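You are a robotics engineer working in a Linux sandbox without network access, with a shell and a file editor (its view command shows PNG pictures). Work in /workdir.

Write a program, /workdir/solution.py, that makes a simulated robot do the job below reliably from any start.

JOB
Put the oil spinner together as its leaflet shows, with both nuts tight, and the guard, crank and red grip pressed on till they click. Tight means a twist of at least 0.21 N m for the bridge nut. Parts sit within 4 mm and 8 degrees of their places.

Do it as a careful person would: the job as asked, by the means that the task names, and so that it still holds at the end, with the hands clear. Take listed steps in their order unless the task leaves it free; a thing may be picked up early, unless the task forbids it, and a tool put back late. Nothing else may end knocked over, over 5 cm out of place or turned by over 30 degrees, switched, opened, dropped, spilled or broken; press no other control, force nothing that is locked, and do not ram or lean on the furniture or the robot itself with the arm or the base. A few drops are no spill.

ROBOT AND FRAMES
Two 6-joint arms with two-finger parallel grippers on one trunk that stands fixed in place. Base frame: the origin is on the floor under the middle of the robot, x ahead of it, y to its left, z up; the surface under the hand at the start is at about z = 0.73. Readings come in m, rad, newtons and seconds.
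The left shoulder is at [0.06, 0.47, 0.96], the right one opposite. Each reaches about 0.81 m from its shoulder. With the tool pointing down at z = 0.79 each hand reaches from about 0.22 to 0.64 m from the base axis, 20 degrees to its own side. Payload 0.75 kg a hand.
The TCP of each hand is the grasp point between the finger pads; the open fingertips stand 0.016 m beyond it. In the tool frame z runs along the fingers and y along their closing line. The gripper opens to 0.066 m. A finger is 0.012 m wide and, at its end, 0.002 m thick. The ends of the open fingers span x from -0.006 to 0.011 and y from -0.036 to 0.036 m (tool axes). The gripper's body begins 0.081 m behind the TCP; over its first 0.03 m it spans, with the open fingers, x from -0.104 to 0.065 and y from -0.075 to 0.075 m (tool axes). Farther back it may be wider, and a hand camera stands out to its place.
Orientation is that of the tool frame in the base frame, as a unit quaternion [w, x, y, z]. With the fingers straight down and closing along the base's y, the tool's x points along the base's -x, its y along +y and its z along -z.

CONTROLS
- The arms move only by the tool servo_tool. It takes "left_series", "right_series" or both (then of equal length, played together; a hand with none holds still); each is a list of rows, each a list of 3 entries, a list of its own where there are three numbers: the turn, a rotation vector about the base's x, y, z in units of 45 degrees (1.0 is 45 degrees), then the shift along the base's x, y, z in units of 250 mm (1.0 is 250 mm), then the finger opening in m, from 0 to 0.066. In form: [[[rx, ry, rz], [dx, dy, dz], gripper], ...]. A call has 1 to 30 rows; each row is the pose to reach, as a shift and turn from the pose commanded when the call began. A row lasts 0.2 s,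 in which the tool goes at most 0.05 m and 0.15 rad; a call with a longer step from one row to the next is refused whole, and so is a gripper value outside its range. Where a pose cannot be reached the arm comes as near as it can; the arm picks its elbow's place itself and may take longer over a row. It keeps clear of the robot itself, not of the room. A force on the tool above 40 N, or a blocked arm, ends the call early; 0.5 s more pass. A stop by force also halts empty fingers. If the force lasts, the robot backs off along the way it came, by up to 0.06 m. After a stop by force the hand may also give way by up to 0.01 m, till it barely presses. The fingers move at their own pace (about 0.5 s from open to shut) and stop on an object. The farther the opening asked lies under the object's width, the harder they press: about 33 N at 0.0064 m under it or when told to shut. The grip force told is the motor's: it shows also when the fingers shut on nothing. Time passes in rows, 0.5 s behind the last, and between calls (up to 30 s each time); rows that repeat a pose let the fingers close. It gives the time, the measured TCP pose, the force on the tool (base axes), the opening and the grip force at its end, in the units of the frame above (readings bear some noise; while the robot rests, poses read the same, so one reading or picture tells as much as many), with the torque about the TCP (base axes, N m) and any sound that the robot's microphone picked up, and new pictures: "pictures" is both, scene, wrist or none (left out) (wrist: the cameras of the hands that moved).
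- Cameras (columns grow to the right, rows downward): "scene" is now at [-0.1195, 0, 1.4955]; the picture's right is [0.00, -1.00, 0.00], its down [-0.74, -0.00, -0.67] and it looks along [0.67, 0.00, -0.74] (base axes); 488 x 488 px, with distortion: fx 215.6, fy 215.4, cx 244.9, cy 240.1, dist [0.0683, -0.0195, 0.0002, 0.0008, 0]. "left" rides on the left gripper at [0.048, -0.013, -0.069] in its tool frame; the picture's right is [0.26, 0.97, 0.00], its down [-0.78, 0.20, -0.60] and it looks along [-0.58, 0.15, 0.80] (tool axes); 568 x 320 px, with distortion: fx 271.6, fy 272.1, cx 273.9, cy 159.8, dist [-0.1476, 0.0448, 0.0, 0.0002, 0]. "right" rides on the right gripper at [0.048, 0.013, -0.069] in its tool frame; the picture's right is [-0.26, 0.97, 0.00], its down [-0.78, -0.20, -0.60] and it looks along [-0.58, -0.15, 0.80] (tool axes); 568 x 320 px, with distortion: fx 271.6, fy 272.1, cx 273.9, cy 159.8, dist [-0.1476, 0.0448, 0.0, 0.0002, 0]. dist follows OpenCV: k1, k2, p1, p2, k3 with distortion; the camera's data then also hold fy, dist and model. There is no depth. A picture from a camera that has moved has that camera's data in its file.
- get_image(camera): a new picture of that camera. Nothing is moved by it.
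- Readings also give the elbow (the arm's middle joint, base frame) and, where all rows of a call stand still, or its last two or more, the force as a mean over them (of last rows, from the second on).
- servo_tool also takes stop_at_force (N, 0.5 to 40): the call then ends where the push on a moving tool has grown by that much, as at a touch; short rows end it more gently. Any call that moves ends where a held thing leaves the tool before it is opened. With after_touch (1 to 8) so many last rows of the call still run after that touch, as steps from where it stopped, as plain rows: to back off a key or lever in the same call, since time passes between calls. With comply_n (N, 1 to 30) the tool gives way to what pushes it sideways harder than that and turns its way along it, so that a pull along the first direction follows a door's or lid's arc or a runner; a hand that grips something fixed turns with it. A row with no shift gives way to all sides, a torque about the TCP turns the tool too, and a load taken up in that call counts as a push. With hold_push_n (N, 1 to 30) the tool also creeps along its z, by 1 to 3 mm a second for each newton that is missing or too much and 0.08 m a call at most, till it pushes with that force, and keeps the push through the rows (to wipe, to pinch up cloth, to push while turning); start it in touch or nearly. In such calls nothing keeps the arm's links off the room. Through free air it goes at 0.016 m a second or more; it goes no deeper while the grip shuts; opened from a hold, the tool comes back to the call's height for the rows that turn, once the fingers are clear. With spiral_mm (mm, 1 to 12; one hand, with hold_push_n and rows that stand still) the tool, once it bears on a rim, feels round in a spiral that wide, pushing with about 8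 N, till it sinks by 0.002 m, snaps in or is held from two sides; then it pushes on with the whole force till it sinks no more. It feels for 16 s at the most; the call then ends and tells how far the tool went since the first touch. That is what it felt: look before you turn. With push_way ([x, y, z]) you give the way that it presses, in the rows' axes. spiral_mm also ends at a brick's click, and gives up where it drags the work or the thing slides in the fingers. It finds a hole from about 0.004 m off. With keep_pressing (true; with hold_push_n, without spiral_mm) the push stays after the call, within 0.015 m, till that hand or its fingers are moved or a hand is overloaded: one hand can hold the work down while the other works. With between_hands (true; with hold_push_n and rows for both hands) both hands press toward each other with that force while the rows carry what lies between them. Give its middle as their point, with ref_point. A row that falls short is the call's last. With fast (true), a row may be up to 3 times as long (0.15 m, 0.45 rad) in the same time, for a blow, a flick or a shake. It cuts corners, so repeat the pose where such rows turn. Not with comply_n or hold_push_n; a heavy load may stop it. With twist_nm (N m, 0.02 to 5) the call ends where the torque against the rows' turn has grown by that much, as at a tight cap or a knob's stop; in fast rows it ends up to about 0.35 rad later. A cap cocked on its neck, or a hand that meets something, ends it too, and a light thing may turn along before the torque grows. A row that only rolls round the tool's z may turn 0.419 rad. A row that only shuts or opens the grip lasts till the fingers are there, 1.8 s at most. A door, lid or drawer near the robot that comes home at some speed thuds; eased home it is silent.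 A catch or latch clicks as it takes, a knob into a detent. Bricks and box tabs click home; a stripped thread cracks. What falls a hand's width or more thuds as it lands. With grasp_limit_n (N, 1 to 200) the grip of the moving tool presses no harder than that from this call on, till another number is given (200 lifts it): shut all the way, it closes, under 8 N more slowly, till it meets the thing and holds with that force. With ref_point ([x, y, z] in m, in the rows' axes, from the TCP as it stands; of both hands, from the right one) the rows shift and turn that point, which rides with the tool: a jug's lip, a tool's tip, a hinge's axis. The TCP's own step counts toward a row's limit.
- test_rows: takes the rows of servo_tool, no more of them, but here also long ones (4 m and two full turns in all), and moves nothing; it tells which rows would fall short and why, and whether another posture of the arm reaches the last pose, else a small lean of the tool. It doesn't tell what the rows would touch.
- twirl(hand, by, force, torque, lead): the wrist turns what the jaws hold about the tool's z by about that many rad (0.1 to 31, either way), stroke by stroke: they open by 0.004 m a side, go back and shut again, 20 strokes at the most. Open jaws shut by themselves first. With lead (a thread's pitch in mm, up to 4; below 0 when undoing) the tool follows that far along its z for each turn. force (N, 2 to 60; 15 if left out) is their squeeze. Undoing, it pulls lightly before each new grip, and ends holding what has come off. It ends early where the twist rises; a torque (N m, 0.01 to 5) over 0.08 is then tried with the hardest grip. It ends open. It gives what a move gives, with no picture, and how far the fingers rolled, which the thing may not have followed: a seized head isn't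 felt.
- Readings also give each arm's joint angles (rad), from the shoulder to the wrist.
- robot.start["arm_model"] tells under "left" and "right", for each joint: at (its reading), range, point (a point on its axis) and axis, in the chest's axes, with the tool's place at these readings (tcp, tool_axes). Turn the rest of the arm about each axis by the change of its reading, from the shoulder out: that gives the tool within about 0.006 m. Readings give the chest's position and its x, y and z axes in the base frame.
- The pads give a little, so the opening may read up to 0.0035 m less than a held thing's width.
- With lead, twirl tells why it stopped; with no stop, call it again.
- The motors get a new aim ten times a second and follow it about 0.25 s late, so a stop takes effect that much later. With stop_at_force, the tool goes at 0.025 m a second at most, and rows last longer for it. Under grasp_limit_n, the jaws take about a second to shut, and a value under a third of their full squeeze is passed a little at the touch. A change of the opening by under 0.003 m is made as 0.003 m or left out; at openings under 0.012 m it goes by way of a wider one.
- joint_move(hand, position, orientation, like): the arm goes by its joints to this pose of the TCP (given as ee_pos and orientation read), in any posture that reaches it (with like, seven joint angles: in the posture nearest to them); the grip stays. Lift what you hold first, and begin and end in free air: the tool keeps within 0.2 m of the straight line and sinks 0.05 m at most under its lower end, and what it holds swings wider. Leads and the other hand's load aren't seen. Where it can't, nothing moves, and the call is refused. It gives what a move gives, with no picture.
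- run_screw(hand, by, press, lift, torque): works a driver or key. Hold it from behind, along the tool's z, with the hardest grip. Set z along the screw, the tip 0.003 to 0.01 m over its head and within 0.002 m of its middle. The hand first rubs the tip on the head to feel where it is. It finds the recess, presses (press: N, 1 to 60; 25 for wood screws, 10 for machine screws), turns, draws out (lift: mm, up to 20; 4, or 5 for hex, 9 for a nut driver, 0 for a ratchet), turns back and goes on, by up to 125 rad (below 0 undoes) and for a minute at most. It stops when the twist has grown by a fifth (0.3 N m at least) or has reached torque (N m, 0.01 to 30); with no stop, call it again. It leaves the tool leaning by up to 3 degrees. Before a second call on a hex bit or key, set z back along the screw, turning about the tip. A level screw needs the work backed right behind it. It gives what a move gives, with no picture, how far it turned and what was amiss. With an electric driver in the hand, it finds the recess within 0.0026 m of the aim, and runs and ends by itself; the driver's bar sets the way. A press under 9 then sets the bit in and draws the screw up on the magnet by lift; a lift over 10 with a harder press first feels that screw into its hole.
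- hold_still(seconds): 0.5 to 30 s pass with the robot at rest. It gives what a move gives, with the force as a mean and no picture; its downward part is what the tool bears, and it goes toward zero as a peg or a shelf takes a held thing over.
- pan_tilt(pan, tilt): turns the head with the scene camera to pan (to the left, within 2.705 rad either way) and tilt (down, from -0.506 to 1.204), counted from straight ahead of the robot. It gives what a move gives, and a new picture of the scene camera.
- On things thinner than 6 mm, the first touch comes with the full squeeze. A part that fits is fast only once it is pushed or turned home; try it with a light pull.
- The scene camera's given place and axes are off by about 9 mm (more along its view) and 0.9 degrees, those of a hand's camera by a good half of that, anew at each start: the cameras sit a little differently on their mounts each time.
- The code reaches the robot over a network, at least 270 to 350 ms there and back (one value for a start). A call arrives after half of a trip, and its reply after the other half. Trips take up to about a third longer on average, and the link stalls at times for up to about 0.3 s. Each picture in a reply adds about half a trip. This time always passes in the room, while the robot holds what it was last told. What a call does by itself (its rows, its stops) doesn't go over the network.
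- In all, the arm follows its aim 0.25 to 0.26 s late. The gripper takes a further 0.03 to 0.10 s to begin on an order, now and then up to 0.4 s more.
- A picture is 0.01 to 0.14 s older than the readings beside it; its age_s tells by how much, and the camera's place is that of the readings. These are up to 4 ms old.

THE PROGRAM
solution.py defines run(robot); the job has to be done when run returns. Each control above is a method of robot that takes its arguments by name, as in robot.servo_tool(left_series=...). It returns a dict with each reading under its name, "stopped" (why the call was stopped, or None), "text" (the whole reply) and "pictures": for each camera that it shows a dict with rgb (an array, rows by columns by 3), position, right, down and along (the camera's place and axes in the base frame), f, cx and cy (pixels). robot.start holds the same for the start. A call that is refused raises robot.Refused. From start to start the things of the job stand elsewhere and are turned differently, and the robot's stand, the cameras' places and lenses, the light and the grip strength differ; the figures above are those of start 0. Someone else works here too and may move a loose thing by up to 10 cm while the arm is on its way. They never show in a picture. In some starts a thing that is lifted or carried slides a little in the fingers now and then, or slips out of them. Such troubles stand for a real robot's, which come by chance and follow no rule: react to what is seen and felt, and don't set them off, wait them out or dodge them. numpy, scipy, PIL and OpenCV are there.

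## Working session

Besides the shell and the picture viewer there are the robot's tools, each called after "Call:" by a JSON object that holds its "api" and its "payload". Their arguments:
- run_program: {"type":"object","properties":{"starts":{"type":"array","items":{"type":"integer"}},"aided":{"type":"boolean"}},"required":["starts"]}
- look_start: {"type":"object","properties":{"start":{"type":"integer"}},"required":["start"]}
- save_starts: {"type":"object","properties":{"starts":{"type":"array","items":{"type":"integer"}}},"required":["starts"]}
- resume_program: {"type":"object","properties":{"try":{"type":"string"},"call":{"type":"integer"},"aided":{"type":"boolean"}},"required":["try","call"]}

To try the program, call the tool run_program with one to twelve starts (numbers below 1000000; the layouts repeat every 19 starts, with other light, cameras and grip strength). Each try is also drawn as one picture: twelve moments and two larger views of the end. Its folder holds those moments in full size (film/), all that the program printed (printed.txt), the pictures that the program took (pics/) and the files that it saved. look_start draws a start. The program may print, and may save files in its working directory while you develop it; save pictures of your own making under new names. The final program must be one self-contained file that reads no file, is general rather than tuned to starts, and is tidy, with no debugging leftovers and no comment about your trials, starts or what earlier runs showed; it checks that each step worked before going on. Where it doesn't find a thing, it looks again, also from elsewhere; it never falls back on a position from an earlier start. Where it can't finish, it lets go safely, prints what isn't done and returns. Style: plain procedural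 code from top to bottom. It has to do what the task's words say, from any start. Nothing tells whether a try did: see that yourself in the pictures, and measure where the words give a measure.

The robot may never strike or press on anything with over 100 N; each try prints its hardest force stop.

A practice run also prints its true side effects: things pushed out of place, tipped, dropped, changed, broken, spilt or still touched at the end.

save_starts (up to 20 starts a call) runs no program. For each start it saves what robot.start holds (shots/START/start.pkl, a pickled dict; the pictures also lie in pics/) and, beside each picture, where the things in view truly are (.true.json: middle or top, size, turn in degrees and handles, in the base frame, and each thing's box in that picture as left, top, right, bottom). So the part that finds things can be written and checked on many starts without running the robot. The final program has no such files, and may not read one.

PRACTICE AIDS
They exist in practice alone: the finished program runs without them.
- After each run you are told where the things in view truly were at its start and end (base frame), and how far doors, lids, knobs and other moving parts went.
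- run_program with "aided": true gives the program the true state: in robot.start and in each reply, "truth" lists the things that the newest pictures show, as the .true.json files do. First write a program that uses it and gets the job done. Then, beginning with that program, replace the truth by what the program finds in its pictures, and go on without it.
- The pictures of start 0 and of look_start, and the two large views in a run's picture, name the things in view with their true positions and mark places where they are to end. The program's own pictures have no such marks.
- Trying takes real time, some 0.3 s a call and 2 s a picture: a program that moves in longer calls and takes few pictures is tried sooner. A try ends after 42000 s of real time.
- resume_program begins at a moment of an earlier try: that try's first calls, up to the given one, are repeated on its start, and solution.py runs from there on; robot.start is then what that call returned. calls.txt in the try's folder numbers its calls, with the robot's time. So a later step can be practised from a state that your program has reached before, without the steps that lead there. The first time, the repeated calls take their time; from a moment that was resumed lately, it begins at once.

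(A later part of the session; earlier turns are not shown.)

```bash
cd /workdir && cat src/i_skills.py src/j_run.py
```

```text
# ---------------------------------------------------------------- handling the parts

SLIDE = ((4, 0, 4), (1, 12, 1))     # mm and degrees by which a part may slide in the fingers
SHOVE = ((12, 12, 0), (0, 0, 8))    # the same for a thing that is pushed on the table
PITCH = 1.25                        # mm that a nut sinks in one turn
TIGHT = 0.21                        # N m
CLEAR_OF_ROBOT = 0.257              # x from which on the hand can close along x


def still_held(name):
    hand = THINGS[name]['on']
    return hand in HANDS and abs(ARMS[hand]['opening'] - ARMS[hand]['width'] + 1 * MM) < 4.5 * MM


def height_of(name):
    """In mm over the foot of the spindle."""
    return KIT[name]['seat'][2] + (pose_of(name) - seat_of(name))[2, 3] / MM


def threaded_on(name, highest):
    """Whether a part stands upright over its place, no higher than so many mm."""
    off = inverse(seat_of(name, height_of(name))) @ pose_of(name)
    return (np.hypot(*off[:2, 3]) < 3.5 * MM and off[2, 2] > np.cos((13 if 'top' in KIT[name] else 7) * DEG)
            and KIT[name]['seat'][2] - 3.5 < height_of(name) < highest)


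def in_seat(name):
    """Whether a part sits in its place, or on the way there if it has yet to be fastened."""
    seat = KIT[name]['seat'][2]
    return threaded_on(name, 3 + (seat if name in ROOM['fast'] else KIT[name].get('loose', seat)))


def reach_for(stand):
    """Brings the open fingers round a part, looking at it on the way."""
    name, hand, place = stand['name'], stand['hand'], middle_of(stand['name'])
    hold = inverse(pose_of(name)) @ stand['tool']

    def check(view, jump=None):
        seen = observe([view], [name], 0.5, jump)
        expect(seen and np.linalg.norm(middle_of(name) - place) < 9 * MM, f'the {name} is not where it was')

    make_room(hand)
    heading = bearing_of((stand['tool'] @ ARMS[hand]['mount'])[:3, 2])
    doubt(name, (2, 2, 0), (0, 0, 2))
    check(look_at(hand, place, 0.14 + SIZES[name], 55, heading), SHOVE)
    travel(hand, joints_for(hand, backed_off(pose_of(name) @ hold)), stand['opening'])
    ARMS[hand]['at work'] = stand
    check(hand_view(hand), SHOVE)
    settle(hand, backed_off(pose_of(name) @ hold), 3 * MM)
    glide(hand, raised(pose_of(name) @ hold, 4 * MM), 14 * MM)
    check(hand_view(hand))
    settle(hand, pose_of(name) @ hold)
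    return hold


def take(stand):
    name, hand = stand['name'], stand['hand']
    hold = reach_for(stand)
    held = inverse(tool_pose(hand)) @ pose_of(name)
    set_grip(hand, 0, grasp_limit_n=200)
    ARMS[hand]['width'] = stand['width']
    believe(name, hand, frame((0, -carry(held @ hold, PAD)[1], 0)) @ held, (1, 0.5, 1), (1.5, 4, 1.5))
    expect(lift(name), f'the {name} sticks')
    expect(seen_in_hand(name), f'the {name} did not come along')


def draw_up(name, height):
    """Straightens the held part and draws it up its guide, with no more than a light pull; tells whether it came."""
    hand = THINGS[name]['on']
    for _ in range(3):
        pose, foot = pose_of(name), THINGS[name]['pose'][:3, 3]
        turn = turn_onto(pose[:3, 2], UP)
        upright = nudged(tool_pose(hand), turn=turn, pivot=pose[:3, 3])
        goal = raised(upright, (height - height_of(name)) * MM)
        steer(hand, raised(upright, np.linalg.norm(turn) * SIZES[name] + 1 * MM), -2, foot, False)
        if feed(hand, goal, foot, 1 * MM, 9, -1) < 3 * MM:
            return True
        doubt(name, (1, 0, 1), (1, 2, 1))
        if not seen_in_hand(name):
            break
    return False


def lift(name):
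    off = inverse(seat_of(name)) @ pose_of(name)
    if np.hypot(*off[:2, 3]) < 12 * MM and off[2, 2] > np.cos(20 * DEG):
        return draw_up(name, KIT[name]['gates'][0] + 15) or height_of(name) > KIT[name]['gates'][0] + 2
    glide(THINGS[name]['on'], raised(tool_pose(THINGS[name]['on']), 30 * MM))
    return True


def seen_in_hand(name):
    doubt(name, (0.5, 0, 0.5), (0.3, 1.5, 0.3))
    return still_held(name) and observe([hand_view(THINGS[name]['on'])], [name], 0.42, SLIDE)


def tool_for(stand, target):
    """The tool pose next to the planned one that gives the held part a pose, or one that looks the same."""
    held, turns = THINGS[stand['name']]['pose'], KIT[stand['name']]['turns']
    part = stand['tool'] @ held
    part = nudged(part, target[:3, 3] - part[:3, 3], turn_onto(part[:3, 2], target[:3, 2]))
    if turns:
        part = part @ about_z(wrapped(turns * bearing_of(part[:3, :3].T @ target[:3, 0])) / turns)
    return part @ inverse(held)


def free_hands():
    """Opens the hands that are at work, no wider than there is room for, and backs them off."""
    for hand, arm in ARMS.items():
        if arm['at work']:
            ease(hand)
            set_grip(hand, arm['at work']['opening'])
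            arm['at work'] = None
            glide(hand, backed_off(tool_pose(hand)))


def let_go(stand):
    """Leaves the held part on the base or the table."""
    name = stand['name']
    if stand['seat']:
        believe(name, 'base', inverse(pose_of('base')) @ pose_of(name), 1.2, 1.5)
    else:
        lay_down(name, pose_of(name))
    free_hands()


def put_down(stand):
    """Carries the held part to a free spot and lowers it till it touches."""
    name, hand = stand['name'], stand['hand']
    make_room(hand)
    travel(hand, joints_for(hand, tool_for(stand, raised(stand['pose'], 20 * MM))))
    if seen_in_hand(name):
        glide(hand, tool_for(stand, raised(stand['pose'], 8 * MM)))
    feed(hand, tool_for(stand, raised(stand['pose'], -1.5 * MM)), slack=3 * MM, most=0)
    let_go(stand)
    expect(observe([hand_view(hand)], [name]), f'the {name} did not stay where it was put')


def draw_bridge_clear():
    """Beside the robot's edge the open hand has no room, so the shut fingertips draw the bridge away by its hole."""
    hand = nearer_hand(middle_of('bridge'))

    def in_hole(height):
        return frame(pose_of('bridge')[:3, 3] + UP * height * MM, UP * np.pi) @ about_y(168 * DEG) @ frame(-FINGERTIP)

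    make_room(hand)
    travel(hand, joints_for(hand, in_hole(45)), WIDE)
    expect(observe([hand_view(hand)], ['bridge'], 0.6, SHOVE), 'the bridge is not where it was')
    ARMS[hand]['at work'] = {'opening': 0}
    set_grip(hand, 0)
    glide(hand, in_hole(18))
    settle(hand, in_hole(16), 1 * MM)
    feed(hand, in_hole(5.5), most=0)
    # The fingertips rise on the way, or they would pin the bridge to the board.
    steer(hand, frame((CLEAR_OF_ROBOT + 18 * MM - middle_of('bridge')[0], 0, 0)) @ in_hole(8.5), free=False)
    went = carry(tool_pose(hand), FINGERTIP) - middle_of('bridge')
    lay_down('bridge', frame(went * (1, 1, 0)) @ pose_of('bridge'), 4)
    free_hands()
    set_grip(hand, WIDE)
    expect(observe([hand_view(hand)], ['bridge'], 0.6, SHOVE), 'the bridge did not come along')


def watch(name):
    """Both cameras tell how a part stands to what is built so far."""
    names = [name, 'base'] + [each for each in things_on('base') if each != name]
    jump = SLIDE if THINGS[name]['on'] in HANDS else (3, 4)
    views = [hand_view(hand) for hand in HANDS if not parked(hand)]
    for guide in KIT[name].get('guides', ()):
        doubt(guide, (0.2, 0.2, 0), (0.3, 0.3, 1.5))
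    expect(observe(views, names, 0.42, jump), f'the {name} is not to be seen at the base')
    if KIT[name]['turns'] == 1:
        observe_turn(views, name, 25)
        observe(views, names, 0.42)


def lend_an_eye(stand, target, distance, slope, heading=None):
    """Brings the free hand's camera to bear on a place, out of the way of the hand at work."""
    hand = stand['hand']
    ARMS[hand]['claims'] = [pose_at(hand, joints) for joints in stand['postures']]
    viewpoint = plan_viewpoint(OTHER[hand], target, distance, slope * DEG, heading)
    ARMS[hand]['claims'] = []
    travel(OTHER[hand], viewpoint, WIDE)


def bring_over(stand):
    """Carries the held part over its seat, where the other hand's camera sees it from the side."""
    name, hand = stand['name'], stand['hand']
    gate = KIT[name]['gates'][0]
    make_room(hand)
    travel(hand, joints_for(hand, tool_for(stand, seat_of(name, gate + 14))))
    lend_an_eye(stand, seat_of(name, gate)[:3, 3], 0.15 + 0.7 * SIZES[name], 22)
    doubt(name, (1, 0, 1), (0.5, 3, 0.5))
    doubt('base', (1, 1, 0), (0, 0, 0.5))
    watch(name)
    glide(hand, tool_for(stand, seat_of(name, gate + 6)))


def pass_gate(stand, gate):
    """Lowers the held part through a gate. Where it catches, it is lifted and tried a little aside, or turned."""
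    name, hand = stand['name'], stand['hand']
    first = gate == KIT[name]['gates'][0]
    keyed = KIT[name]['turns'] > 0 and not first
    for x, y in ((0, 0), (0, 0), (1, 0), (-1, 0), (0, 1), (0, -1)):
        foot = THINGS[name]['pose'][:3, 3]
        settle(hand, tool_for(stand, seat_of(name, gate + 5)), 1.4 * MM, foot, first)
        doubt(name, (0.3, 0, 0.3), (0.3, 1, 0.3))
        watch(name)
        aside = about_z((x + 2 * y) * 1.6 * DEG) if keyed else frame((1.5 * x * MM, 1.5 * y * MM, 0))
        settle(hand, tool_for(stand, seat_of(name, gate + 3) @ aside), 0.6 * MM, foot, first)
        slack = (0.3 + 1.5 * abs(x + y)) * MM
        feed(hand, tool_for(stand, seat_of(name, gate - 5) @ aside), foot, slack, 6 if first else 3)
        doubt(name, (0.5, 0, 0.5), (0.5, 1.5, 0.5))
        watch(name)
        if threaded_on(name, gate - 2.5 - keyed * np.hypot(*pose_of(name)[:2, 2]) * SIZES[name] / MM / 2):
            return
        if name in ROOM['fast'] or not draw_up(name, gate + 5):
            break
    raise RuntimeError(f'the {name} does not go on')


def slide_on(stand):
    name, hand = stand['name'], stand['hand']
    gates = KIT[name]['gates']
    for gate, end in zip(gates, [gate + 5 for gate in gates[1:]] + [KIT[name]['seat'][2] - 0.5]):
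        if name == 'pan' and gate == gates[-1]:
            lend_an_eye(stand, carry(pose_of(name), (-80 * MM, 0, 0)), 0.18, 40, 0)
        pass_gate(stand, gate)
        feed(hand, tool_for(stand, seat_of(name, end)), THINGS[name]['pose'][:3, 3], 0.8 * MM)


def press_home(name, hands, point):
    """Pushes down with one hand or two, harder step by step, till the part clicks."""
    starts = {hand: tool_pose(hand) for hand in hands}
    for push in range(6, 36, 4):
        for hand in hands:
            if name not in ROOM['fast'] and ARMS[hand]['force'][2] < 30:
                sunk = miss(hand, starts[hand], point)[0][2]
                steer(hand, raised(starts[hand], sunk - 1.2 * MM), push / len(hands), point)


def press_top(name):
    """Pushes a part down to its seat with the fingers laid flat on its top, so that it can neither slip nor tip."""
    top, opening = np.array(KIT[name]['top']) * MM
    options = [(0, frame(UP * top, UP * heading * DEG) @ about_y(250 * DEG) @ frame(-FINGER_BACK))
               for heading in range(0, 360, 5)]
    plans = {hand: plan_touch(name, hand, options, opening) for hand in HANDS}
    hand = min(HANDS, key=lambda each: plans[each][0])
    expect(plans[hand][0] < np.inf, f'no hand has room to press the {name}')

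    def over(pose, height):
        return frame(carry(pose, UP * top) + UP * (height * MM - top), seat_of(name)[:3, :3]) @ plans[hand][1]

    make_room(hand)
    travel(hand, joints_for(hand, over(pose_of(name), 25)), WIDE)
    watch(name)
    ARMS[hand]['at work'] = {'opening': opening}
    set_grip(hand, opening)
    glide(hand, over(pose_of(name), 8), 10 * MM)
    settle(hand, over(pose_of(name), 5), 0.8 * MM, FINGER_BACK)
    feed(hand, over(pose_of(name), -1), FINGER_BACK, 0, 3)
    feed(hand, over(seat_of(name), -2), FINGER_BACK, 0.5 * MM, 6 if name in CLICKING else 24)
    if name in CLICKING:
        press_home(name, [hand], FINGER_BACK)
    free_hands()


def rim_pose(hand):
    """The tool pose, in the frame of the guard's seat, that lays the shut fingers' edges on its rim beside a post."""
    side = np.sign(SHOULDER[hand][1])
    options = [((azimuth - 90) / 10 + (60 - lean) / 10 + abs(swing) / 60,
                about_z(side * azimuth * DEG) @ frame((66.4 * MM, 0, 66 * MM), UP * (180 + swing) * DEG)
                @ about_y((180 - lean) * DEG) @ frame(-FINGER_EDGE))
               for azimuth in range(90, 123, 4) for lean in range(30, 66, 5) for swing in range(-50, 51, 10)]
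    cost, tool = plan_touch('guard', hand, options, 0)
    expect(cost < np.inf, f'the {hand} hand has no room to press the guard')
    return tool


def press_guard():
    """Clicks the guard onto the pan with both hands, since a push on one side only tips it."""
    tools = {hand: rim_pose(hand) for hand in HANDS}
    for hand in HANDS:
        travel(hand, joints_for(hand, raised(seat_of('guard') @ tools[hand], 15 * MM)), 0)
        ARMS[hand]['at work'] = {'opening': 0}
    watch('guard')
    for hand in HANDS:
        settle(hand, raised(seat_of('guard') @ tools[hand], 6 * MM), 1.2 * MM)
        feed(hand, raised(seat_of('guard') @ tools[hand], -3 * MM), FINGER_EDGE, 1 * MM, 0)
    press_home('guard', HANDS, FINGER_EDGE)
    for hand in HANDS:
        steer(hand, tool_pose(hand), 5, FINGER_EDGE)
    for hand in HANDS:
        ease(hand)
    free_hands()


def swing_to(stand, swing, last, push=0, **options):
    """Takes the fingers round a nut to one pose of their swing, and returns the twist on the hand there."""
    name, hand = stand['name'], stand['hand']
    poses = seat_of(name, max(height_of(name), KIT[name]['seat'][2])) @ swing
    first = np.argmin(np.linalg.norm(poses - tool_pose(hand), axis=(1, 2)))
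    way = np.linspace(last, first, max(abs(last - first), 1), endpoint=False).round().astype(int)[::-1]
    follow(hand, list(poses[way]), push, **options)
    return ARMS[hand]['torque'][2]


def screw_down(stand):
    """Turns a nut down in long strokes and then in short ones, feeling the twist step by step once it grows.

    The grip is so light that it slips on the tight nut and spares the thread.
    """
    name, hand, seat = stand['name'], stand['hand'], KIT[stand['name']]['seat'][2]
    swing, squeeze, turned, twist = plan_swing(stand), 20, 0, 0
    short = range(len(swing))[max(len(swing) // 2 - 4, 0):][:9]
    swing_to(stand, swing, short[0])
    idling = np.mean([swing_to(stand, swing, k) for k in short[2:]])
    for count in range(70):
        stiff = twist > TIGHT / 2
        stroke = short if stiff or height_of(name) < seat + 2.2 else range(len(swing))
        swing_to(stand, swing, stroke[0], opening=stand['opening'])
        if count % 3 == 0 or stiff:
            doubt(name, (0.2, 0.2, 1), 0.3)
            doubt('base', (1, 1, 0), (0, 0, 0.5))
            expect(observe([hand_view(hand)], [name, 'base', 'bridge', 'lid']), f'the {name} has left its stud')
        settle(hand, seat_of(name, max(height_of(name), seat)) @ swing[stroke[0]], 1.5 * MM)
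        twist = 0
        for k in stroke[1:] if stiff else stroke[-1:]:
            twist = max(twist, swing_to(stand, swing, k, 2, opening=0, grasp_limit_n=squeeze) - idling)
            if stiff and twist > 1.5 * TIGHT:
                return
        turns = (len(stroke) - 1) * 7.5 / 360
        turned, squeeze = turned + turns, min(squeeze + 5 * (stiff and twist > 0.8 * TIGHT), 40)
        THINGS[name]['pose'] = raised(THINGS[name]['pose'], -np.clip(height_of(name) - seat, 0, PITCH * turns) * MM)
        expect(turned < 9, f'the {name} does not come tight')
    raise RuntimeError(f'the {name} is not down yet')


def put_on(stand):
    bring_over(stand)
    slide_on(stand)
    if stand['name'] in ('crank', 'grip'):
        press_home(stand['name'], [stand['hand']], PAD)
    let_go(stand)
    doubt('base', (2, 2, 0), (0, 0, 1))
    watch(stand['name'])
    expect(in_seat(stand['name']), f"the {stand['name']} is not in its place")


def fasten(name):
    """Screws down or presses home a part that sits loose in its place. One that does not click has to be seen home."""
    if name in NUTS:
        stand = plan_hold(name)
        reach_for(stand)
        screw_down(stand)
        free_hands()
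    elif name == 'guard':
        press_guard()
    else:
        press_top(name)
    if name in CLICKING:
        watch(name)
    else:
        expect(inspect(name, view_base(name)), f'the {name} is not to be seen at the base')
        expect(threaded_on(name, KIT[name]['seat'][2] + 1.8), f'the {name} is not home')
        ROOM['fast'].add(name)


def view_base(name):
    """Pictures of a part's place from both sides, after learning from them where the base stands now."""
    built = ['base'] + [each for each in things_on('base') if each != name]
    views = [look_at(hand, carry(seat_of(name), MIDDLES[name]), 0.2 + SIZES[name], 40) for hand in HANDS]
    doubt('base', (2, 2, 0), (0, 0, 1))
    expect(observe(views, built, 0.55, SHOVE) or observe(views, built, 0.45, 3 * np.array(SHOVE)),
           'the base is not where it was')
    return views


def inspect(name, views):
    """Tells whether the pictures show a part on the base, in its place or on the way there."""
    best = (-np.inf, None)
    heights = np.linspace(KIT[name]['seat'][2], KIT[name]['gates'][-1] - 4, 4)
    for pose in [pose_of(name)] + [seat_of(name, height) for height in heights]:
        believe(name, 'base', inverse(pose_of('base')) @ pose, 3, 4)
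        trial = weigh(views, [name])
        if merit(trial) > best[0]:
            best = (merit(trial), varied(name, trial['change']))
    believe(name, 'base', best[1], 1, 1.5)
    if KIT[name]['turns'] == 1:
        observe_turn(views, name, 180)
    return observe(views, [name, 'base'] + [each for each in things_on('base') if each != name], 0.58)


def recover(name):
    """After a mishap, gets the hands clear of a part and finds it again."""
    if name in THINGS and still_held(name) and not (name in ROOM['fast'] or in_seat(name)) and lift(name):
        hand = THINGS[name]['on']
        put_down(plan_set_down(name, hand, ARMS[hand]['at work']['row']))
    if name in THINGS:
        ROOM['last seen'] = pose_of(name)
        del THINGS[name]
    free_hands()
    on_base = inverse(pose_of('base')) @ ROOM['last seen']
    views = view_base(name)
    if np.hypot(*(on_base[:2, 3] / MM - KIT[name]['seat'][:2])) < 40:
        believe(name, 'base', on_base, 1, 1)
        if inspect(name, views) or name in ROOM['fast']:
            return
    search(name, carry(ROOM['last seen'], MIDDLES[name]))


def install(name, to_seat=True):
    """Works on a part till it is seen in its place and is fast there (or, if not to_seat, stands upright)."""
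    ROOM['part'], mishap = name if to_seat else None, None
    for arm in ARMS.values():
        arm['troubles'] = []
    for _ in range(22):
        try:
            if mishap:
                recover(name)
                mishap = None
            elif name in ROOM['fast'] or (not to_seat and pose_of(name)[2, 2] > 0.99):
                return
            elif name == 'bridge' and middle_of(name)[0] < CLEAR_OF_ROBOT:
                draw_bridge_clear()
            elif not in_seat(name):
                start, goal = plan_move(name, to_seat)
                take(start)
                ARMS[goal['hand']]['at work'] = goal
                (put_on if goal['seat'] else put_down)(goal)
            elif name in FASTENED:
                fasten(name)
            else:
                return
        except Exception as error:
            mishap = str(error)
            print(f'{name}: {mishap}; looking again')
            for arm in ARMS.values():
                arm['troubles'].append(arm['goal'])
    raise RuntimeError(mishap or f'the {name} does not go home')


# ---------------------------------------------------------------- the job

def leave_off():
    """Puts down what is still held, and takes both hands away."""
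    for hand in HANDS:
        try:
            if holding(hand):
                recover(holding(hand))
            free_hands()
            park(hand)
        except Exception as error:
            print(f'while leaving off: {error}')


def run(robot):
    done = []
    try:
        wake_up(robot)
        install('grip', to_seat=False)  # lying on its side, it could roll off the table
        for name in PARTS:
            install(name)
            done.append(name)
        expect(inspect('bridge', view_base('bridge')), 'the spinner is not to be seen')
        done = [name for name in done if in_seat(name)]
    except Exception as error:
        print(f'giving up: {error}')
    leave_off()
    missing = [name for name in PARTS if name not in done]
    print('not done: ' + ', '.join(missing) if missing else 'the spinner is put together')
```

```bash
cd /workdir && cat src/e_state.py
```

```text
# ---------------------------------------------------------------- the arms and what is known of the room

SHOULDER = {'left': np.array([0.06, 0.47, 0.96]), 'right': np.array([0.06, -0.47, 0.96])}
MIRROR = {'left': np.array([-1, 1, 1, -1, 1, -1.0]), 'right': np.ones(6)}
UPPER_ARM, FOREARM, HAND_LENGTH, BEND = 0.3059, 0.3, 0.1997, 0.196
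LOWEST = np.array([-3.054, -1.815, 0.035, -3.054, -1.8326, -3.054])
HIGHEST = np.array([3.054, 1.2217, 3.1067, 3.054, 2.199, 3.054])

# How far an arm's readings may be off: joint offsets, shift of the arm, fixed error of the tool,
# error of the tool that changes with the posture, sag of the shoulder.
ARM_SCATTER = np.r_[np.array([1.2, 0.6, 0.6, 3, 2, 3]) * DEG, [4 * MM] * 3, [0.7 * MM] * 3, [0.3 * DEG] * 3,
                    [0.5 * MM] * 3, [0.15 * DEG] * 3, 0.7 * DEG]

# All errors and places form one estimate with one covariance; SLOTS tells whose rows are which.
SLOTS = {**{hand: np.arange(22) + 22 * k for k, hand in enumerate(HANDS)},
         **{name: np.arange(6) + 44 + 6 * k for k, name in enumerate(KIT)}}
COVARIANCE = np.zeros((44 + 6 * len(KIT),) * 2)
ARMS = {}       # hand -> readings, errors, camera mount and last command
THINGS = {}     # name -> 'on' (table, base or a hand) and 'pose' (in the frame of that)
ROOM = {}       # the robot, the board, the places to keep out of, the part whose turn it is and those that are fast


def forearm_pose(hand, joints):
    q = joints * MIRROR[hand]
    return frame(SHOULDER[hand], UP * q[0]) @ about_y(q[1] + BEND) @ frame(UP * UPPER_ARM, (0, q[2] - BEND, 0))


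def forward(hand, joints):
    q = joints * MIRROR[hand]
    return (forearm_pose(hand, joints) @ frame(UP * FOREARM, UP * q[3]) @ about_y(q[4])
            @ frame(UP * HAND_LENGTH, UP * q[5]))


def backward(hand, poses):
    """The joints, elbow up and wrist bent forward, for one pose or many; nearly straight where it is too far."""
    x, y, z = np.moveaxis(poses[..., :3, 3] - poses[..., :3, 2] * HAND_LENGTH - SHOULDER[hand], -1, 0)
    bend = np.arccos(np.clip((x * x + y * y + z * z - UPPER_ARM ** 2 - FOREARM ** 2) / (2 * UPPER_ARM * FOREARM), -1, 0.99))
    lean = np.arctan2(np.hypot(x, y), z) - np.arctan2(FOREARM * np.sin(bend), UPPER_ARM + FOREARM * np.cos(bend))
    waist = np.arctan2(y, x)
    a, b = waist[..., None], (lean + bend)[..., None]
    ahead = np.cos(a) * poses[..., 0, :3] + np.sin(a) * poses[..., 1, :3]
    aside = np.cos(a) * poses[..., 1, :3] - np.sin(a) * poses[..., 0, :3]
    under = np.cos(b) * ahead - np.sin(b) * poses[..., 2, :3]
    along_arm = np.sin(b) * ahead + np.cos(b) * poses[..., 2, :3]
    return MIRROR[hand] * np.stack([waist, lean - BEND, bend + BEND, np.arctan2(aside[..., 2], under[..., 2]),
                                    np.arccos(np.clip(along_arm[..., 2], -1, 1)),
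                                    np.arctan2(along_arm[..., 1], -along_arm[..., 0])], -1)


def joint_errors(errors, joints):
    stretch = 0.5 * (np.sin(joints[..., 1:2] + BEND) + np.sin(joints[..., 1:2] + joints[..., 2:3])) - 0.5
    return errors[:6] + stretch * (0, errors[21], 0, 0, 0, 0)


def tool_error(errors):
    return frame(errors[9:12] + errors[15:18], errors[12:15] + errors[18:21])


def tool_pose(hand, arm=None, change=0):
    """Where the tool truly is at the arm's readings."""
    arm, errors = arm or ARMS[hand], ARMS[hand]['errors'] + change
    return (frame(errors[6:9]) @ forward(hand, arm['joints'] + joint_errors(errors, arm['joints']))
            @ arm['rest'] @ tool_error(errors))


def joints_for(hand, pose):
    """The readings at which the tool truly has this pose."""
    errors = ARMS[hand]['errors']
    joints = backward(hand, frame(-errors[6:9]) @ pose @ inverse(tool_error(errors)))
    return joints - joint_errors(errors, joints)


def pose_at(hand, joints):
    return tool_pose(hand, {'joints': joints, 'rest': np.eye(4)})


def take_readings(reply):
    if ROOM['part'] in CLICKING and any(sound in str(reply.get('heard')) for sound in ('snap', 'click')):
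        ROOM['fast'].add(ROOM['part'])
    for hand, arm in ARMS.items():
        if hand + '_joint angles' in reply:
            w, x, y, z = reply[hand + '_orientation']
            read = frame(reply[hand + '_ee_pos'], Rotation.from_quat([x, y, z, w]).as_matrix())
            arm['joints'] = np.delete(np.array(reply[hand + '_joint angles']), 2)
            arm['rest'] = inverse(forward(hand, arm['joints'])) @ read
            arm['opening'] = reply[hand + '_opening']
            arm['force'] = np.array(reply.get(hand + '_mean force', reply[hand + '_ft_force']))
            arm['torque'] = np.array(reply[hand + '_wrist_torque'])
    return reply


def holding(hand):
    return next((name for name, thing in THINGS.items() if thing['on'] == hand), None)


def things_on(support):
    return [name for name, thing in THINGS.items() if thing['on'] == support]


def varied(name, change):
    """A thing's pose on its support, shifted and turned (about the pads, its foot or its middle)."""
    thing = THINGS[name]
    pivot = PAD if thing['on'] in HANDS else carry(thing['pose'], MIDDLES[name] * (thing['on'] == 'table'))
    return nudged(thing['pose'], change[SLOTS[name][:3]], change[SLOTS[name][3:]], pivot)


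def pose_of(name, tools=None, change=np.zeros(len(COVARIANCE))):
    support = THINGS[name]['on']
    if support in HANDS:
        return (tools[support] if tools else tool_pose(support)) @ varied(name, change)
    return (pose_of('base', tools, change) if support == 'base' else np.eye(4)) @ varied(name, change)


def middle_of(name):
    return carry(pose_of(name), MIDDLES[name])


def doubt(name, shift, turn, spin=np.zeros(3)):
    """Allows for a thing to have moved by so many mm and degrees along and about its support's axes, and one more."""
    rows = SLOTS[name]
    COVARIANCE[rows, rows] += np.r_[np.ones(3) * shift * MM, np.ones(3) * turn * DEG] ** 2 + 1e-12
    COVARIANCE[np.ix_(rows[3:], rows[3:])] += np.outer(spin, spin) * DEG ** 2


def believe(name, support, pose, shift, turn):
    THINGS[name] = {'on': support, 'pose': pose}
    COVARIANCE[SLOTS[name]] = COVARIANCE[:, SLOTS[name]] = 0
    doubt(name, shift, turn)


def hand_view(hand):
    """A new picture of a hand's camera, with the readings that go with it and the hand's own fingers masked."""
    view = new_view(take_readings(ROOM['robot'].get_image(camera=hand))['pictures'][hand])
    view.update(hand=hand, arms={each: dict(ARMS[each]) for each in HANDS})
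    mask_fingers(view)
    return view


def scene_view():
    picture = ROOM['robot'].get_image(camera='scene')['pictures']['scene']
    left, _, right = np.linalg.svd(np.stack([picture['right'], picture['down'], picture['along']], 1))
    return {**new_view(picture), 'pose': frame(picture['position'], left @ right)}


def forget_postures(view):
    """Lets what was learnt of the tools' passing errors fade by how far the arms have moved since."""
    for hand, arm in ARMS.items():
        joints, rows = view['arms'][hand]['joints'], SLOTS[hand][15:21]
        keep = np.exp(-np.abs(joints - arm['seen at']) @ (2, 2, 2, 1, 1, 0.5) - 0.02)
        COVARIANCE[rows] *= keep
        COVARIANCE[:, rows] *= keep
        COVARIANCE[rows, rows] += (1 - keep ** 2) * ARM_SCATTER[15:21] ** 2
        arm['errors'][15:21] *= keep
        arm['seen at'] = joints


def mask_fingers(view):
    covered = np.zeros(view['open'].shape, np.uint8)
    for solid in fingers(view['arms'][view['hand']]['opening']):
        corners = carry(inverse(ARMS[view['hand']]['mount']), solid['points'])
        slices = np.linspace(corners[:4], corners[4:], 5)
        for pair in np.concatenate([slices[:-1], slices[1:]], 1):
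            if pair[:, 2].min() > 0.01:
                cv2.fillConvexPoly(covered, cv2.convexHull(project(view, pair).astype(np.int32)), 1)
    view['open'] = cv2.dilate(covered, np.ones((7, 7), np.uint8)) == 0


def camera_pose(view):
    if 'hand' not in view:
        return view['pose']
    return tool_pose(view['hand'], view['arms'][view['hand']]) @ ARMS[view['hand']]['mount']


def in_line(eye, name, other):
    """Whether the other thing may hide some of the named one."""
    a, b = middle_of(name) - eye, middle_of(other) - eye
    far, near = np.linalg.norm(a), np.linalg.norm(b)
    return (near - SIZES[other] < far + SIZES[name]
            and np.linalg.norm(a / far - b / near) < 1.2 * (SIZES[name] / far + SIZES[other] / near))


def weigh(views, names):
    """Fits the named things and the arms' errors to hand pictures, and tells how well the first fits; changes nothing."""
    entries, rows = [], [SLOTS[name] for name in names]
    for k, view in enumerate(views):
        eye, other = camera_pose(view)[:3, 3], OTHER[view['hand']]
        entries += [(k, name, KIT[name]['model'], float(name in names)) for name in THINGS
                    if any(in_line(eye, wanted, name) for wanted in names)]
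        at_work = np.linalg.norm(tool_pose(other, view['arms'][other])[:3, 3] - eye) < 0.3
        entries += [(k, other, fingers(view['arms'][other]['opening']) + HAND_BODY, 0.5)] * int(at_work)
        rows += [SLOTS[view['hand']]] + [SLOTS[other]] * int(at_work or holding(other) in names)
    rows = np.unique(np.concatenate(rows))
    root = np.linalg.cholesky(COVARIANCE[np.ix_(rows, rows)])
    basis = np.linalg.solve(root, COVARIANCE[rows]).T

    def poses_of(x):
        change = basis @ x
        tools = [{hand: tool_pose(hand, view['arms'][hand], change[SLOTS[hand]]) for hand in HANDS} for view in views]
        eyes = [inverse(both[view['hand']] @ ARMS[view['hand']]['mount']) for both, view in zip(tools, views)]
        return [eyes[k] @ (tools[k][name] if name in HANDS else pose_of(name, tools[k], change))
                for k, name, _, _ in entries]

    x, covariance, marks = fit([(views[k], model, weight) for k, _, model, weight in entries], poses_of, len(rows))
    amount, edge, colour = marks[[entry[1] == names[0] for entry in entries]].sum(0)
    return {'change': basis @ x, 'learnt': basis @ (np.eye(len(x)) - covariance) @ basis.T,
            'edges': edge / (amount + 6), 'colour': colour / (amount + 1e-9), 'surprise': x @ x}


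def merit(trial):
    return trial['edges'] - 0.003 * trial['surprise']


def adopt(trial):
    for hand in HANDS:
        ARMS[hand]['errors'] = ARMS[hand]['errors'] + trial['change'][SLOTS[hand]]
    for name in THINGS:
        THINGS[name]['pose'] = varied(name, trial['change'])
    COVARIANCE[:] -= trial['learnt']


def observe(views, names, least=0.5, jump=None):
    """Learns from the pictures if they show the first of the named things about where it is thought to be.

    It may also have made a jump of so many mm and degrees, if that suits the pictures clearly better.
    """
    forget_postures(views[-1])
    trial, steady = weigh(views, names), COVARIANCE.copy()
    if jump and merit(trial) < 0.84:
        doubt(names[0], *jump)
        jumped = weigh(views, names)
        if merit(jumped) > max(merit(trial) + 0.04, 0.58):
            trial = jumped
        else:
            COVARIANCE[:] = steady
    if merit(trial) >= least:
        adopt(trial)
    for view in views:
        view['maps'].clear()
    return merit(trial) >= least


def observe_turn(views, name, span):
    """Finds within a span of degrees how a part is turned, from the spout or arm that stands out from its hub."""
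    model, turns = KIT[name]['model'], np.arange(-span, span + 1)
    key = [solid for solid in model if 'points' in solid or solid['at'].any()]
    suited, amount = np.zeros(len(turns)), np.full(len(turns), 15.0)
    for view in views:
        eye, other = inverse(camera_pose(view)), OTHER[view['hand']]
        items = [(view, key, 1), (view, model[:1], 0), (view, fingers(view['arms'][other]['opening']) + HAND_BODY, 0)]
        for k, turn in enumerate(turns):
            pose = eye @ pose_of(name) @ about_z(turn * DEG)
            edges = visible_edges(items, [pose, pose, eye @ tool_pose(other, view['arms'][other])], 1.5)[0]
            suited[k] += suitability(view, edges, np.zeros((6, 1)), 1)[0]
            amount[k] += edges['weight'].sum()
    scores = suited / amount + 0.04 * (turns == 0)
    if scores.max() > 0.27:
        THINGS[name]['pose'] = THINGS[name]['pose'] @ about_z(turns[scores.argmax()] * DEG)
    doubt(name, 0, 0, THINGS[name]['pose'][:3, 2] * 1.5)
```

```bash
cd /workdir && cat src/h_find.py src/c_kit.py
```

```text
# ---------------------------------------------------------------- finding things

def spot(name, views, middle, span, count=4):
    """Scores and poses on the table within a span of a place, best first, in which the pictures seem to show a thing."""
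    cell, side = 4 * MM, 15
    offsets = (np.indices((side, side)).reshape(2, -1) - side // 2) * cell
    yaws = np.arange(0, 360 / max(KIT[name]['turns'], 1), {'base': 15, 'bridge': 7.5, 'crank': 20}.get(name, 360)) * DEG
    xs, ys = np.arange(0.2, 0.86, side * cell), np.arange(-0.69, 0.72, side * cell)
    scores = np.zeros((min(len(views), 4), len(yaws), len(xs), side, len(ys), side), np.float32)
    colour = COLOURS.index(KIT[name]['model'][0]['colour'])
    eyes = [inverse(camera_pose(view)) for view in views]
    for i, j in np.ndindex(len(xs), len(ys)):
        if (np.abs((xs[i], ys[j]) - middle[:2]) > span).any():
            continue
        probes = [carry(eye, np.c_[offsets.T + (xs[i], ys[j]), np.full(side * side, BOARD + 10 * MM)]) for eye in eyes]
        probes = [points[in_sight(view, points)] for view, points in zip(views, probes)]
        for rank, k in enumerate(np.argsort([-np.sum(1 / np.linalg.norm(points, axis=1)) for points in probes])[:4]):
            u, v = project(views[k], probes[k]).astype(int).T
            moves = np.r_[eyes[k][:3, :2] @ offsets, np.zeros((3, side * side))]
            for n, yaw in enumerate(yaws if views[k]['colours'][colour, v, u].sum() > 200 or name == 'guard' else ()):
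                pose = eyes[k] @ resting(name, (xs[i], ys[j]), about_z(yaw))
                edges = visible_edges([(views[k], KIT[name]['model'], 1)], [pose], 5)[0]
                expected = SIZES[name] * views[k]['focal'][0] / np.linalg.norm(pose[:3, 3])
                scores[rank, n, i, :, j] = (suitability(views[k], edges, moves, 3).reshape(side, side)
                                            / max(edges['weight'].sum(), 0.8 * expected))
    scores = maximum_filter(scores.reshape(len(scores), len(yaws), len(xs) * side, -1), (1, 1, 2, 2))
    scores = np.sort(scores, 0)[-2:].mean(0)
    best = scores.max(0)
    grid = np.moveaxis(np.indices(best.shape), 0, -1) * cell + (xs[0], ys[0]) + offsets[:, 0]
    for taken in ROOM['keep out'] + [carry(pose_of(other), CLOUDS[other]) for other in things_on('table')]:
        best[cKDTree(taken[:, :2]).query(grid, distance_upper_bound=9 * MM)[0] < np.inf] = 0
    found = []
    while len(found) < count and best.max() > 0.15:
        i, j = np.unravel_index(best.argmax(), best.shape)
        found.append((best[i, j], resting(name, grid[i, j], about_z(yaws[scores[:, i, j].argmax()]))))
        best[np.linalg.norm(grid - grid[i, j], axis=-1) < 25 * MM] = 0
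    return found


def ways_to_lie(name, guess):
    """Poses in which a thing may lie near a guess, the likeliest first, each with its scatter in mm and degrees."""
    place, yaw = carry(guess, MIDDLES[name]), bearing_of(guess[:3, 0])
    for turn in range(0, 360, 15 if name == 'pan' else 360):
        yield resting(name, place, about_z(yaw)) @ about_z(turn * DEG), (6, 6, 0.4), (0.3, 0.3, 8)
    if name in SMALL + ('crank',):
        yield resting(name, place, about_z(yaw), TABLE), (6, 6, 0.4), (0.3, 0.3, 8)
    if name == 'crank':
        yield resting(name, place, about_z(yaw)), (6, 6, 3), 10
    for tilt, count in ((180, 1), (35, 6), (80, 8), (140, 6)) if name in SMALL else ():
        for heading in np.arange(count) * 2 * np.pi / count:
            yield resting(name, place, about_z(heading) @ about_y(tilt * DEG), TABLE + 3 * MM), (6, 6, 4), 18


def recognise(name, views, guess):
    """Fits a thing in each way that it may lie near the guess, keeps the best and returns its score."""
    best = (-1, guess)
    for pose, shift, turn in ways_to_lie(name, guess):
        believe(name, 'table', pose, shift, turn)
        trial = weigh(views, [name])
        score = trial['edges'] * min(1, 0.4 + trial['colour'])
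        if score > best[0] + 0.01 * (name in SMALL):
            best = (score, varied(name, trial['change']))
        if best[0] > 0.8 and name != 'pan':
            break
    lay_down(name, best[1])
    return best[0]


def lay_down(name, pose, shift=2):
    """Notes a thing as lying on the table, and as lying flat if it nearly does."""
    if name == 'bush' and pose[2, 2] < 0:  # it is the same either way up
        pose = nudged(pose, turn=pose[:3, 0] * np.pi, pivot=carry(pose, MIDDLES[name]))
    axis = UP * np.sign(pose[2, 2])
    if abs(pose[2, 2]) > np.cos(8 * DEG):
        pose = nudged(pose, turn=turn_onto(pose[:3, 2], axis), pivot=carry(pose, MIDDLES[name]))
        foot = carry(pose, CLOUDS[name])[:, 2].min() if axis[2] < 0 else pose[2, 3]
        floor = BOARD if foot > (BOARD + TABLE) / 2 else TABLE
        believe(name, 'table', raised(pose, floor - foot), (shift, shift, 0.3), (0.3, 0.3, shift))
    else:
        believe(name, 'table', pose, shift, 4)


def look_at(hand, target, distance, slope, heading=None):
    travel(hand, plan_viewpoint(hand, np.array(target), distance, slope * DEG, heading), WIDE)
    return hand_view(hand)


def nearer_hand(place):
    return 'left' if place[1] > 0 else 'right'


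def fit_mount(hand, views):
    """Finds how the camera sits on the hand from the fingers that it sees."""
    def mount(x):
        return nudged(ARMS[hand]['mount'], x[:3] * 4 * MM, x[3:] * 0.3 * DEG)
    items = [({**view, 'open': view['open'] | True}, fingers(view['arms'][hand]['opening'], 1), 1) for view in views]
    ARMS[hand]['mount'] = mount(fit(items, lambda x: [inverse(mount(x))] * len(views), 6)[0])
    for view in views:
        mask_fingers(view)


def calibrate(hand):
    """Learns an arm's errors from pictures of the base from several sides; returns these pictures."""
    target = carry(pose_of('base'), (-0.025, 0, 0.05))
    heading, side = bearing_of(target - SHOULDER[hand]), np.sign(SHOULDER[hand][1])
    views = [look_at(hand, target, distance, slope, heading + side * aside * DEG) for distance, slope, aside in
             ((0.4, 50, 10), (0.34, 45, 40), (0.34, 70, 30), (0.34, 60, -35), (0.36, 40, -20), (0.45, 30, 5))]
    fit_mount(hand, views[:4])
    seen = [observe([view], ['base'], 0.5) for view in views]
    seen = [done or observe([view], ['base'], 0.5) for done, view in zip(seen, views)]
    expect(sum(seen) >= 4, f'the {hand} camera does not make out the base')
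    return views


def survey(hand, slope, ahead=0):
    """Pictures from above of one hand's half of the table, beside the base or farther ahead."""
    make_room(hand)
    place, side = pose_of('base')[:3, 3], np.sign(SHOULDER[hand][1])
    return [look_at(hand, place + (x + ahead, side * y, 0), 0.33, slope)
            for x, y in ((-0.15, 0.15), (0.03, 0.24), (0.06, 0.43), (-0.12, 0.42))]


def place_near_base(solid, views, guesses):
    """The pose of the board or the leaflet, fitted from the best of some guesses (mm from the spindle)."""
    eyes, fits = np.array([inverse(camera_pose(view)) for view in views]), []
    for guess in guesses:
        def pose(x):
            return pose_of('base') @ frame(np.r_[guess + x[:2] * (8, 14), 0] * MM, UP * x[2] * 3 * DEG)
        x, _, marks = fit([(view, [solid], 1) for view in views], lambda x: eyes @ pose(x), 3)
        fits.append((marks[:, 1].sum() / (marks[:, 0].sum() + 6), pose(x)))
    return max(fits, key=lambda each: each[0])[1]


def keep_out(leaflet_poses):
    ROOM['keep out'] = [carry(pose, LEAFLET_CLOUD) for pose in leaflet_poses]
    ROOM['keep out'].append(surface(OTHER_KITS, 10 * MM) + pose_of('base')[:3, 3])


def find(name, views, middle, span):
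    """Looks closely at the places where the pictures seem to show a part, till it is made out at one of them."""
    THINGS.pop(name, None)
    tried = []
    for _, guess in spot(name, views, middle, span):
        place = carry(guess, MIDDLES[name])
        hand = nearer_hand(place)
        make_room(hand)
        heading, distance = bearing_of(place - SHOULDER[hand]), 0.11 + 1.3 * SIZES[name]
        if plan_viewpoint(hand, place, distance, 55 * DEG) is None:
            continue
        close = [look_at(hand, place, distance, slope, heading + aside * DEG) for slope, aside in ((65, -25), (45, 25))]
        tried.append((recognise(name, close, guess), THINGS.pop(name)['pose'], close))
        if tried[-1][0] > (0.7 if tried[:-1] else 0.6):
            break
    score, pose, close = max(tried, key=lambda each: each[0], default=(0, None, None))
    if score > 0.55:
        lay_down(name, pose)
        for view in close:
            observe([view], [name])
    return score > 0.55


def search(name, near=None, views=()):
    """Finds a part: in the pictures given or near a place, and failing that in new pictures of the whole table."""
    middle, span = pose_of('base')[:3, 3] - (0.04, 0, 0), (0.27, 0.58)
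    if near is not None:
        hand, place = nearer_hand(near), np.r_[near[:2], BOARD]
        THINGS.pop(name, None)
        make_room(hand)
        heading = bearing_of(place - SHOULDER[hand])
        if find(name, [look_at(hand, place, 0.33, 65, heading + aside * DEG) for aside in (-30, 30)], place, 0.15):
            return
    elif views and find(name, views, middle, span):
        return
    for slope, ahead in ((75, 0), (50, 0.22), (50, 0)):
        if find(name, [view for hand in HANDS for view in survey(hand, slope, ahead)], middle + (ahead, 0, 0), span):
            return
    raise RuntimeError(f'the {name} is not to be seen')


def make_room(hand):
    """Parks the other hand unless it is well on its own side."""
    other = OTHER[hand]
    if tool_pose(other)[1, 3] * np.sign(SHOULDER[other][1]) < 0.3:
        park(other)


def wake_up(robot):
    """Parks the hands, finds the base, learns the arms' errors and finds the parts."""
    ROOM.update({'robot': robot, 'keep out': [], 'board': np.eye(4), 'headroom': 0.14, 'part': None, 'fast': set()})
    for hand in HANDS:
        side = np.sign(SHOULDER[hand][1])
        ahead = unit(np.array([-0.578, side * 0.153, 0.8015]))
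        right = unit(np.cross(ahead, UP))
        mount = frame((0.0478, -side * 0.0127, -0.0695), np.stack([right, np.cross(ahead, right), ahead], 1))
        ARMS[hand] = {'errors': np.zeros(22), 'mount': mount, 'grip': WIDE, 'width': np.inf, 'seen at': np.zeros(6),
                      'claims': [], 'troubles': [], 'at work': None}
        COVARIANCE[SLOTS[hand], SLOTS[hand]] = ARM_SCATTER ** 2
    take_readings(robot.start)
    for hand in HANDS:
        park(hand)
    guesses = spot('base', [scene_view()], np.array([0.5, 0]), (0.25, 0.35))
    expect(guesses, 'the base is not to be seen')
    believe('base', 'table', raised(guesses[0][1], BOARD - guesses[0][1][2, 3]), (20, 20, 0.1), (0.05, 0.05, 6))
    views = []
    for hand in HANDS:
        make_room(hand)
        views += calibrate(hand)
        keep_out([pose_of('base') @ frame((125 * MM, y * MM, 0)) for y in (-70, 70)])
        views += survey(hand, 65)
    ROOM['board'] = place_near_base(WORK_BOARD, views, [(-75, 0)])
    keep_out([place_near_base(LEAFLET, views, [(133, y) for y in range(-90, 91, 30)])])
    for name in ('lid', 'basket', 'bridge', 'guard', 'pan'):
        search(name, views=views)
    ROOM['headroom'] = 0
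    for name in ('cup', 'bearing', 'bush', 'crank', 'grip') + NUTS:
        search(name, views=views)


# ---------------------------------------------------------------- the kit and the hand

BOARD, TABLE = 0.738, 0.730
POST = 88.3
NUT = {'gates': (178,), 'loose': 171.3, 'turns': 0,
       'holds': [(0, 0, 11, 29, 0), (0, 0, 13, 29, 0.6), (0, 0, 15, 29, 1.5), (0, 0, 6, 29, 3)],
       'model': [tube('black', 4.25, 14.6, 4.5, 14.8, bevel=1.2), tube('black', 4.25, 9, 0, 4.5),
                 tube('yellow', 4.25, 8.75, 14.8, 15)]}

# In the leaflet's order, all in mm. seat: the part's place on the base, from the foot of the spindle.
# gates: heights at which it meets a guide on its way down (the base, unless guides names others).
# turns: in how many ways it looks the same when turned about its axis (0: in any). holds: where the pads
# can take it (back, aside, up), its width there and how much worse that is than the best hold.
# loose: its height before it is fastened. top: the face that the fingers can press, and their opening for that.
KIT = {
    'base': {'seat': (0, 0, 0), 'turns': 1, 'model': [
        block('green', (-123.4, 74.5, -104.5, 104.5), 3.5, 10.4), tube('green', 0, 44.7, 11, 44, bevel=1.4),
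        tube('grey', 0, 4.85, 44, 112.7, bevel=2), tube('black', 17.5, 21.2, 11.3, 15, -96.2),
        *[tube('grey', 0, 6.9, 11, 151.6, 0, y) for y in (POST, -POST)],
        *[tube('grey', 0, 3.7, 151.6, 178, 0, y, bevel=1.5) for y in (POST, -POST)],
        *[tube('grey', 0, 2.5, 11, 58.5, -73.4, y, bevel=1.2) for y in (10.7, -10.7)]]},
    'cup': {'seat': (-96.3, 0, 12), 'gates': (50, 18), 'turns': 0, 'holds': [(0, 0, 20, 35, 0)], 'model': [
        lathe('yellow', [(0, 0), (15.9, 0), (17.6, 27), (14.5, 27), (14.5, 3), (0, 3)])]},
    'pan': {'seat': (0, 0, 44), 'gates': (113, 59), 'turns': 1,
            'holds': [(0, 0, 14, 21.6, 0), (0, 0, 16, 21.6, 0.8), (0, 66.2, 16, 3, 3), (0, -66.2, 16, 3, 3)], 'model': [
        lathe('grey', [(10.8, 0), (67.7, 0), (67.7, 28), (64.8, 28), (64.8, 3), (10.8, 3)]),
        tube('grey', 5.4, 10.8, 0, 14.3),
        *[block('grey', (-93.6, -67, *span), 0, top) for *span, top in ((-6.8, -5, 9.9), (-5, 5, 3), (5, 6.8, 9.9))]]},
    'bush': {'seat': (0, 0, 58.3), 'gates': (113,), 'turns': 0, 'holds': [(0, 0, 11, 26, 0), (0, 0, 13, 26, 0.6)],
             'model': [tube('white', 5.45, 13, 0.3, 13.9)]},
    'basket': {'seat': (0, 0, 72.3), 'gates': (113,), 'turns': 0,
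               'holds': [(0, 0, 75, 11.8, 0), (0, 0, 90, 11.8, 0.6)], 'model': [
        lathe('grey', [(0, 0), (53.3, 0), (54, 48.6), (51.6, 48.6), (51.6, 3), (0, 3)]),
        tube('grey', 0, 10, 3, 46), tube('grey', 0, 5.9, 46, 118, bevel=1.5)]},
    'guard': {'seat': (0, 0, 65), 'gates': (121, 72), 'guides': ('pan',), 'turns': 0,
              'holds': [(0, side, up, 2.1, 0.3 * (up - 57)) for side in (66.4, -66.4) for up in (57, 60)], 'model': [
        lathe('orange', [(69, 0), (72.7, 0), (72.7, 11.6), (65.3, 11.6), (65.3, 7.4), (69, 7.4)]),
        tube('grey', 65.3, 67.4, 11.6, 66, kind='clear')]},
    'lid': {'seat': (0, 0, 124.1), 'gates': (190,), 'guides': ('basket',), 'turns': 0,
            'holds': [(0, 0, 21, 33.8, 0)], 'model': [
        lathe('orange', [(16.9, 0), (63, 0), (63, 6.5), (67.6, 6.5), (67.6, 9.7), (16.9, 9.7)]),
        tube('orange', 7.4, 16.9, 0, 24)]},
    'bridge': {'seat': (0, 0, 151.6), 'gates': (190, 178), 'turns': 2,
               'holds': [(back, 0, up, 33.8, (back / 40) ** 2 + 0.2 * (up - 11) ** 2)
                         for back in (0, 25, 45, 60) for up in (11, 13, 14.5)], 'model': [
        block('green', (-16.9, 16.9, -103.5, 103.5), 0.3, 11.7),
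        *[tube('green', r, r + 3, 0, 12, 0, y, kind='hole') for r, y in ((10.5, 0), (4.8, POST), (4.8, -POST))]]},
    'right nut': {'seat': (0, -POST, 163.6), **NUT},
    'left nut': {'seat': (0, POST, 163.6), **NUT},
    'bearing': {'seat': (0, 0, 150.8), 'gates': (190,), 'guides': ('basket', 'bridge'), 'turns': 0,
                'loose': 185, 'top': (20.8, 18), 'lying': 100,
                'holds': [(0, 0, 17, 30, 0), (0, 0, 13, 30, 1), (0, 0, 10.5, 30, 1.5), (3, 0, 17, 30, 2), (-3, 0, 17, 30, 2)],
                'model': [
        lathe('yellow', [(6.55, 0), (8.6, 0), (9.7, 1.5), (9.7, 12.8), (15, 12.8), (15, 20.8), (6.55, 20.8)])]},
    'crank': {'seat': (0, 0, 178.2), 'gates': (190,), 'guides': ('basket',), 'turns': 1, 'loose': 182, 'top': (19.5, 8),
              'holds': [(0, 0, 13, 27.6, 0), (0, 0, 21, 27.6, 1.5)], 'model': [
        tube('black', 0, 13.8, 0, 19.5, bevel=1), block('black', (9, 59.3, -9.8, 9.8), 1.5, 11),
        tube('grey', 0, 3.9, 11, 28, 48.7, bevel=1.2)]},
    'grip': {'seat': (48.7, 0, 190.2), 'gates': (206,), 'guides': ('crank',), 'turns': 0, 'loose': 198, 'top': (33, 6),
             'lying': 85, 'holds': [(0, 0, 26, 24.2, 0), (0, 0, 8, 20, 2.5)], 'model': [
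        lathe('red', [(0, 0), (9, 0), (10, 1.2), (10.01, 17.3), (12.15, 24.4), (11.95, 30), (8.6, 33), (0, 33)])]},
}
PARTS = list(KIT)[1:]
NUTS = ('right nut', 'left nut')
CLICKING = ('guard', 'crank', 'grip')
FASTENED = CLICKING + NUTS + ('bearing',)
SMALL = ('cup', 'bush', 'bearing', 'grip') + NUTS
CLOUDS = {name: surface(KIT[name]['model']) for name in KIT}
MIDDLES = {name: (cloud.min(0) + cloud.max(0)) / 2 for name, cloud in CLOUDS.items()}
GRASPS = {}
SIZES = {name: np.linalg.norm(cloud - MIDDLES[name], axis=1).max() for name, cloud in CLOUDS.items()}

# The hand in its tool frame. A finger's sections: z, x from and to, y from and to (outward from the pad).
PAD = np.array([3.2, 0, 8.5]) * MM
FINGERTIP = np.array([3.5, 0, 15.3]) * MM
FINGER_EDGE = np.array([10.9, 0, 3.3]) * MM
FINGER_BACK = np.array([-5.7, 0, 3.3]) * MM
WIDE = 0.066
FINGER = [(15.3, -1.5, 8.5, 0, 1.8), (-22, -14.5, 16, 3.6, 17.9), (-48, -26, 28, 4, 26), (-79, -26, 26, 4, 26)]
HAND_BODY = [block('black', (-22, 21, -75, 75), -110, -79), block('black', (-39, 22, -26, 26), -165, -88),
             block('black', (20, 65, -23, 23), -91, -68), block('black', (-105, -39, -27, 27), -140, -93),
             block('black', (-36, 36, -36, 36), -230, -150)]
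FOREARM_BODY = [block('black', (-32, 32, -32, 32), 0, 300)]
ROBOT_CLOUD = surface([block('black', (90, 174, -600, 600), 790, 834)]
                      + [tube('black', 0, 75, 833, 990, 60, y) for y in (470, -470)], 12 * MM)

# The board under the base, the leaflet behind it, and the room that is left to the other kits beside the board.
WORK_BOARD = block('grey', (-165, 165, -430, 430), -8, 0)
LEAFLET = block('white', (0, 2, -210, 210), -7, 257, (86, 88, -210, 210))
LEAFLET_CLOUD = surface([block('white', (-5, 192, -214, 214), -8, 262, (81, 95, -214, 214))], 12 * MM)
OTHER_KITS = [tube('white', 0, 18, -8, 60, 45, -525), block('white', (160, 250, -590, -518), -8, 20),
              block('white', (70, 250, -800, -580), -8, 175)]


def fingers(opening, pieces=3):
    """The two fingers as blocks, from the tips upward."""
    solids = []
    for low, high in zip(FINGER[1:pieces + 1], FINGER):
        for side in (1, -1):
            bottom, top = [(x0, x1, *sorted(side * (opening / 2 / MM + y) for y in span))
                           for _, x0, x1, *span in (low, high)]
            solids.append(block('black', bottom, low[0], high[0], top, BLOCK_EDGES[4:] if high[0] > 0 else []))
    return solids


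HAND_CORNERS = np.concatenate([solid['points'] for solid in fingers(0) + HAND_BODY])
```

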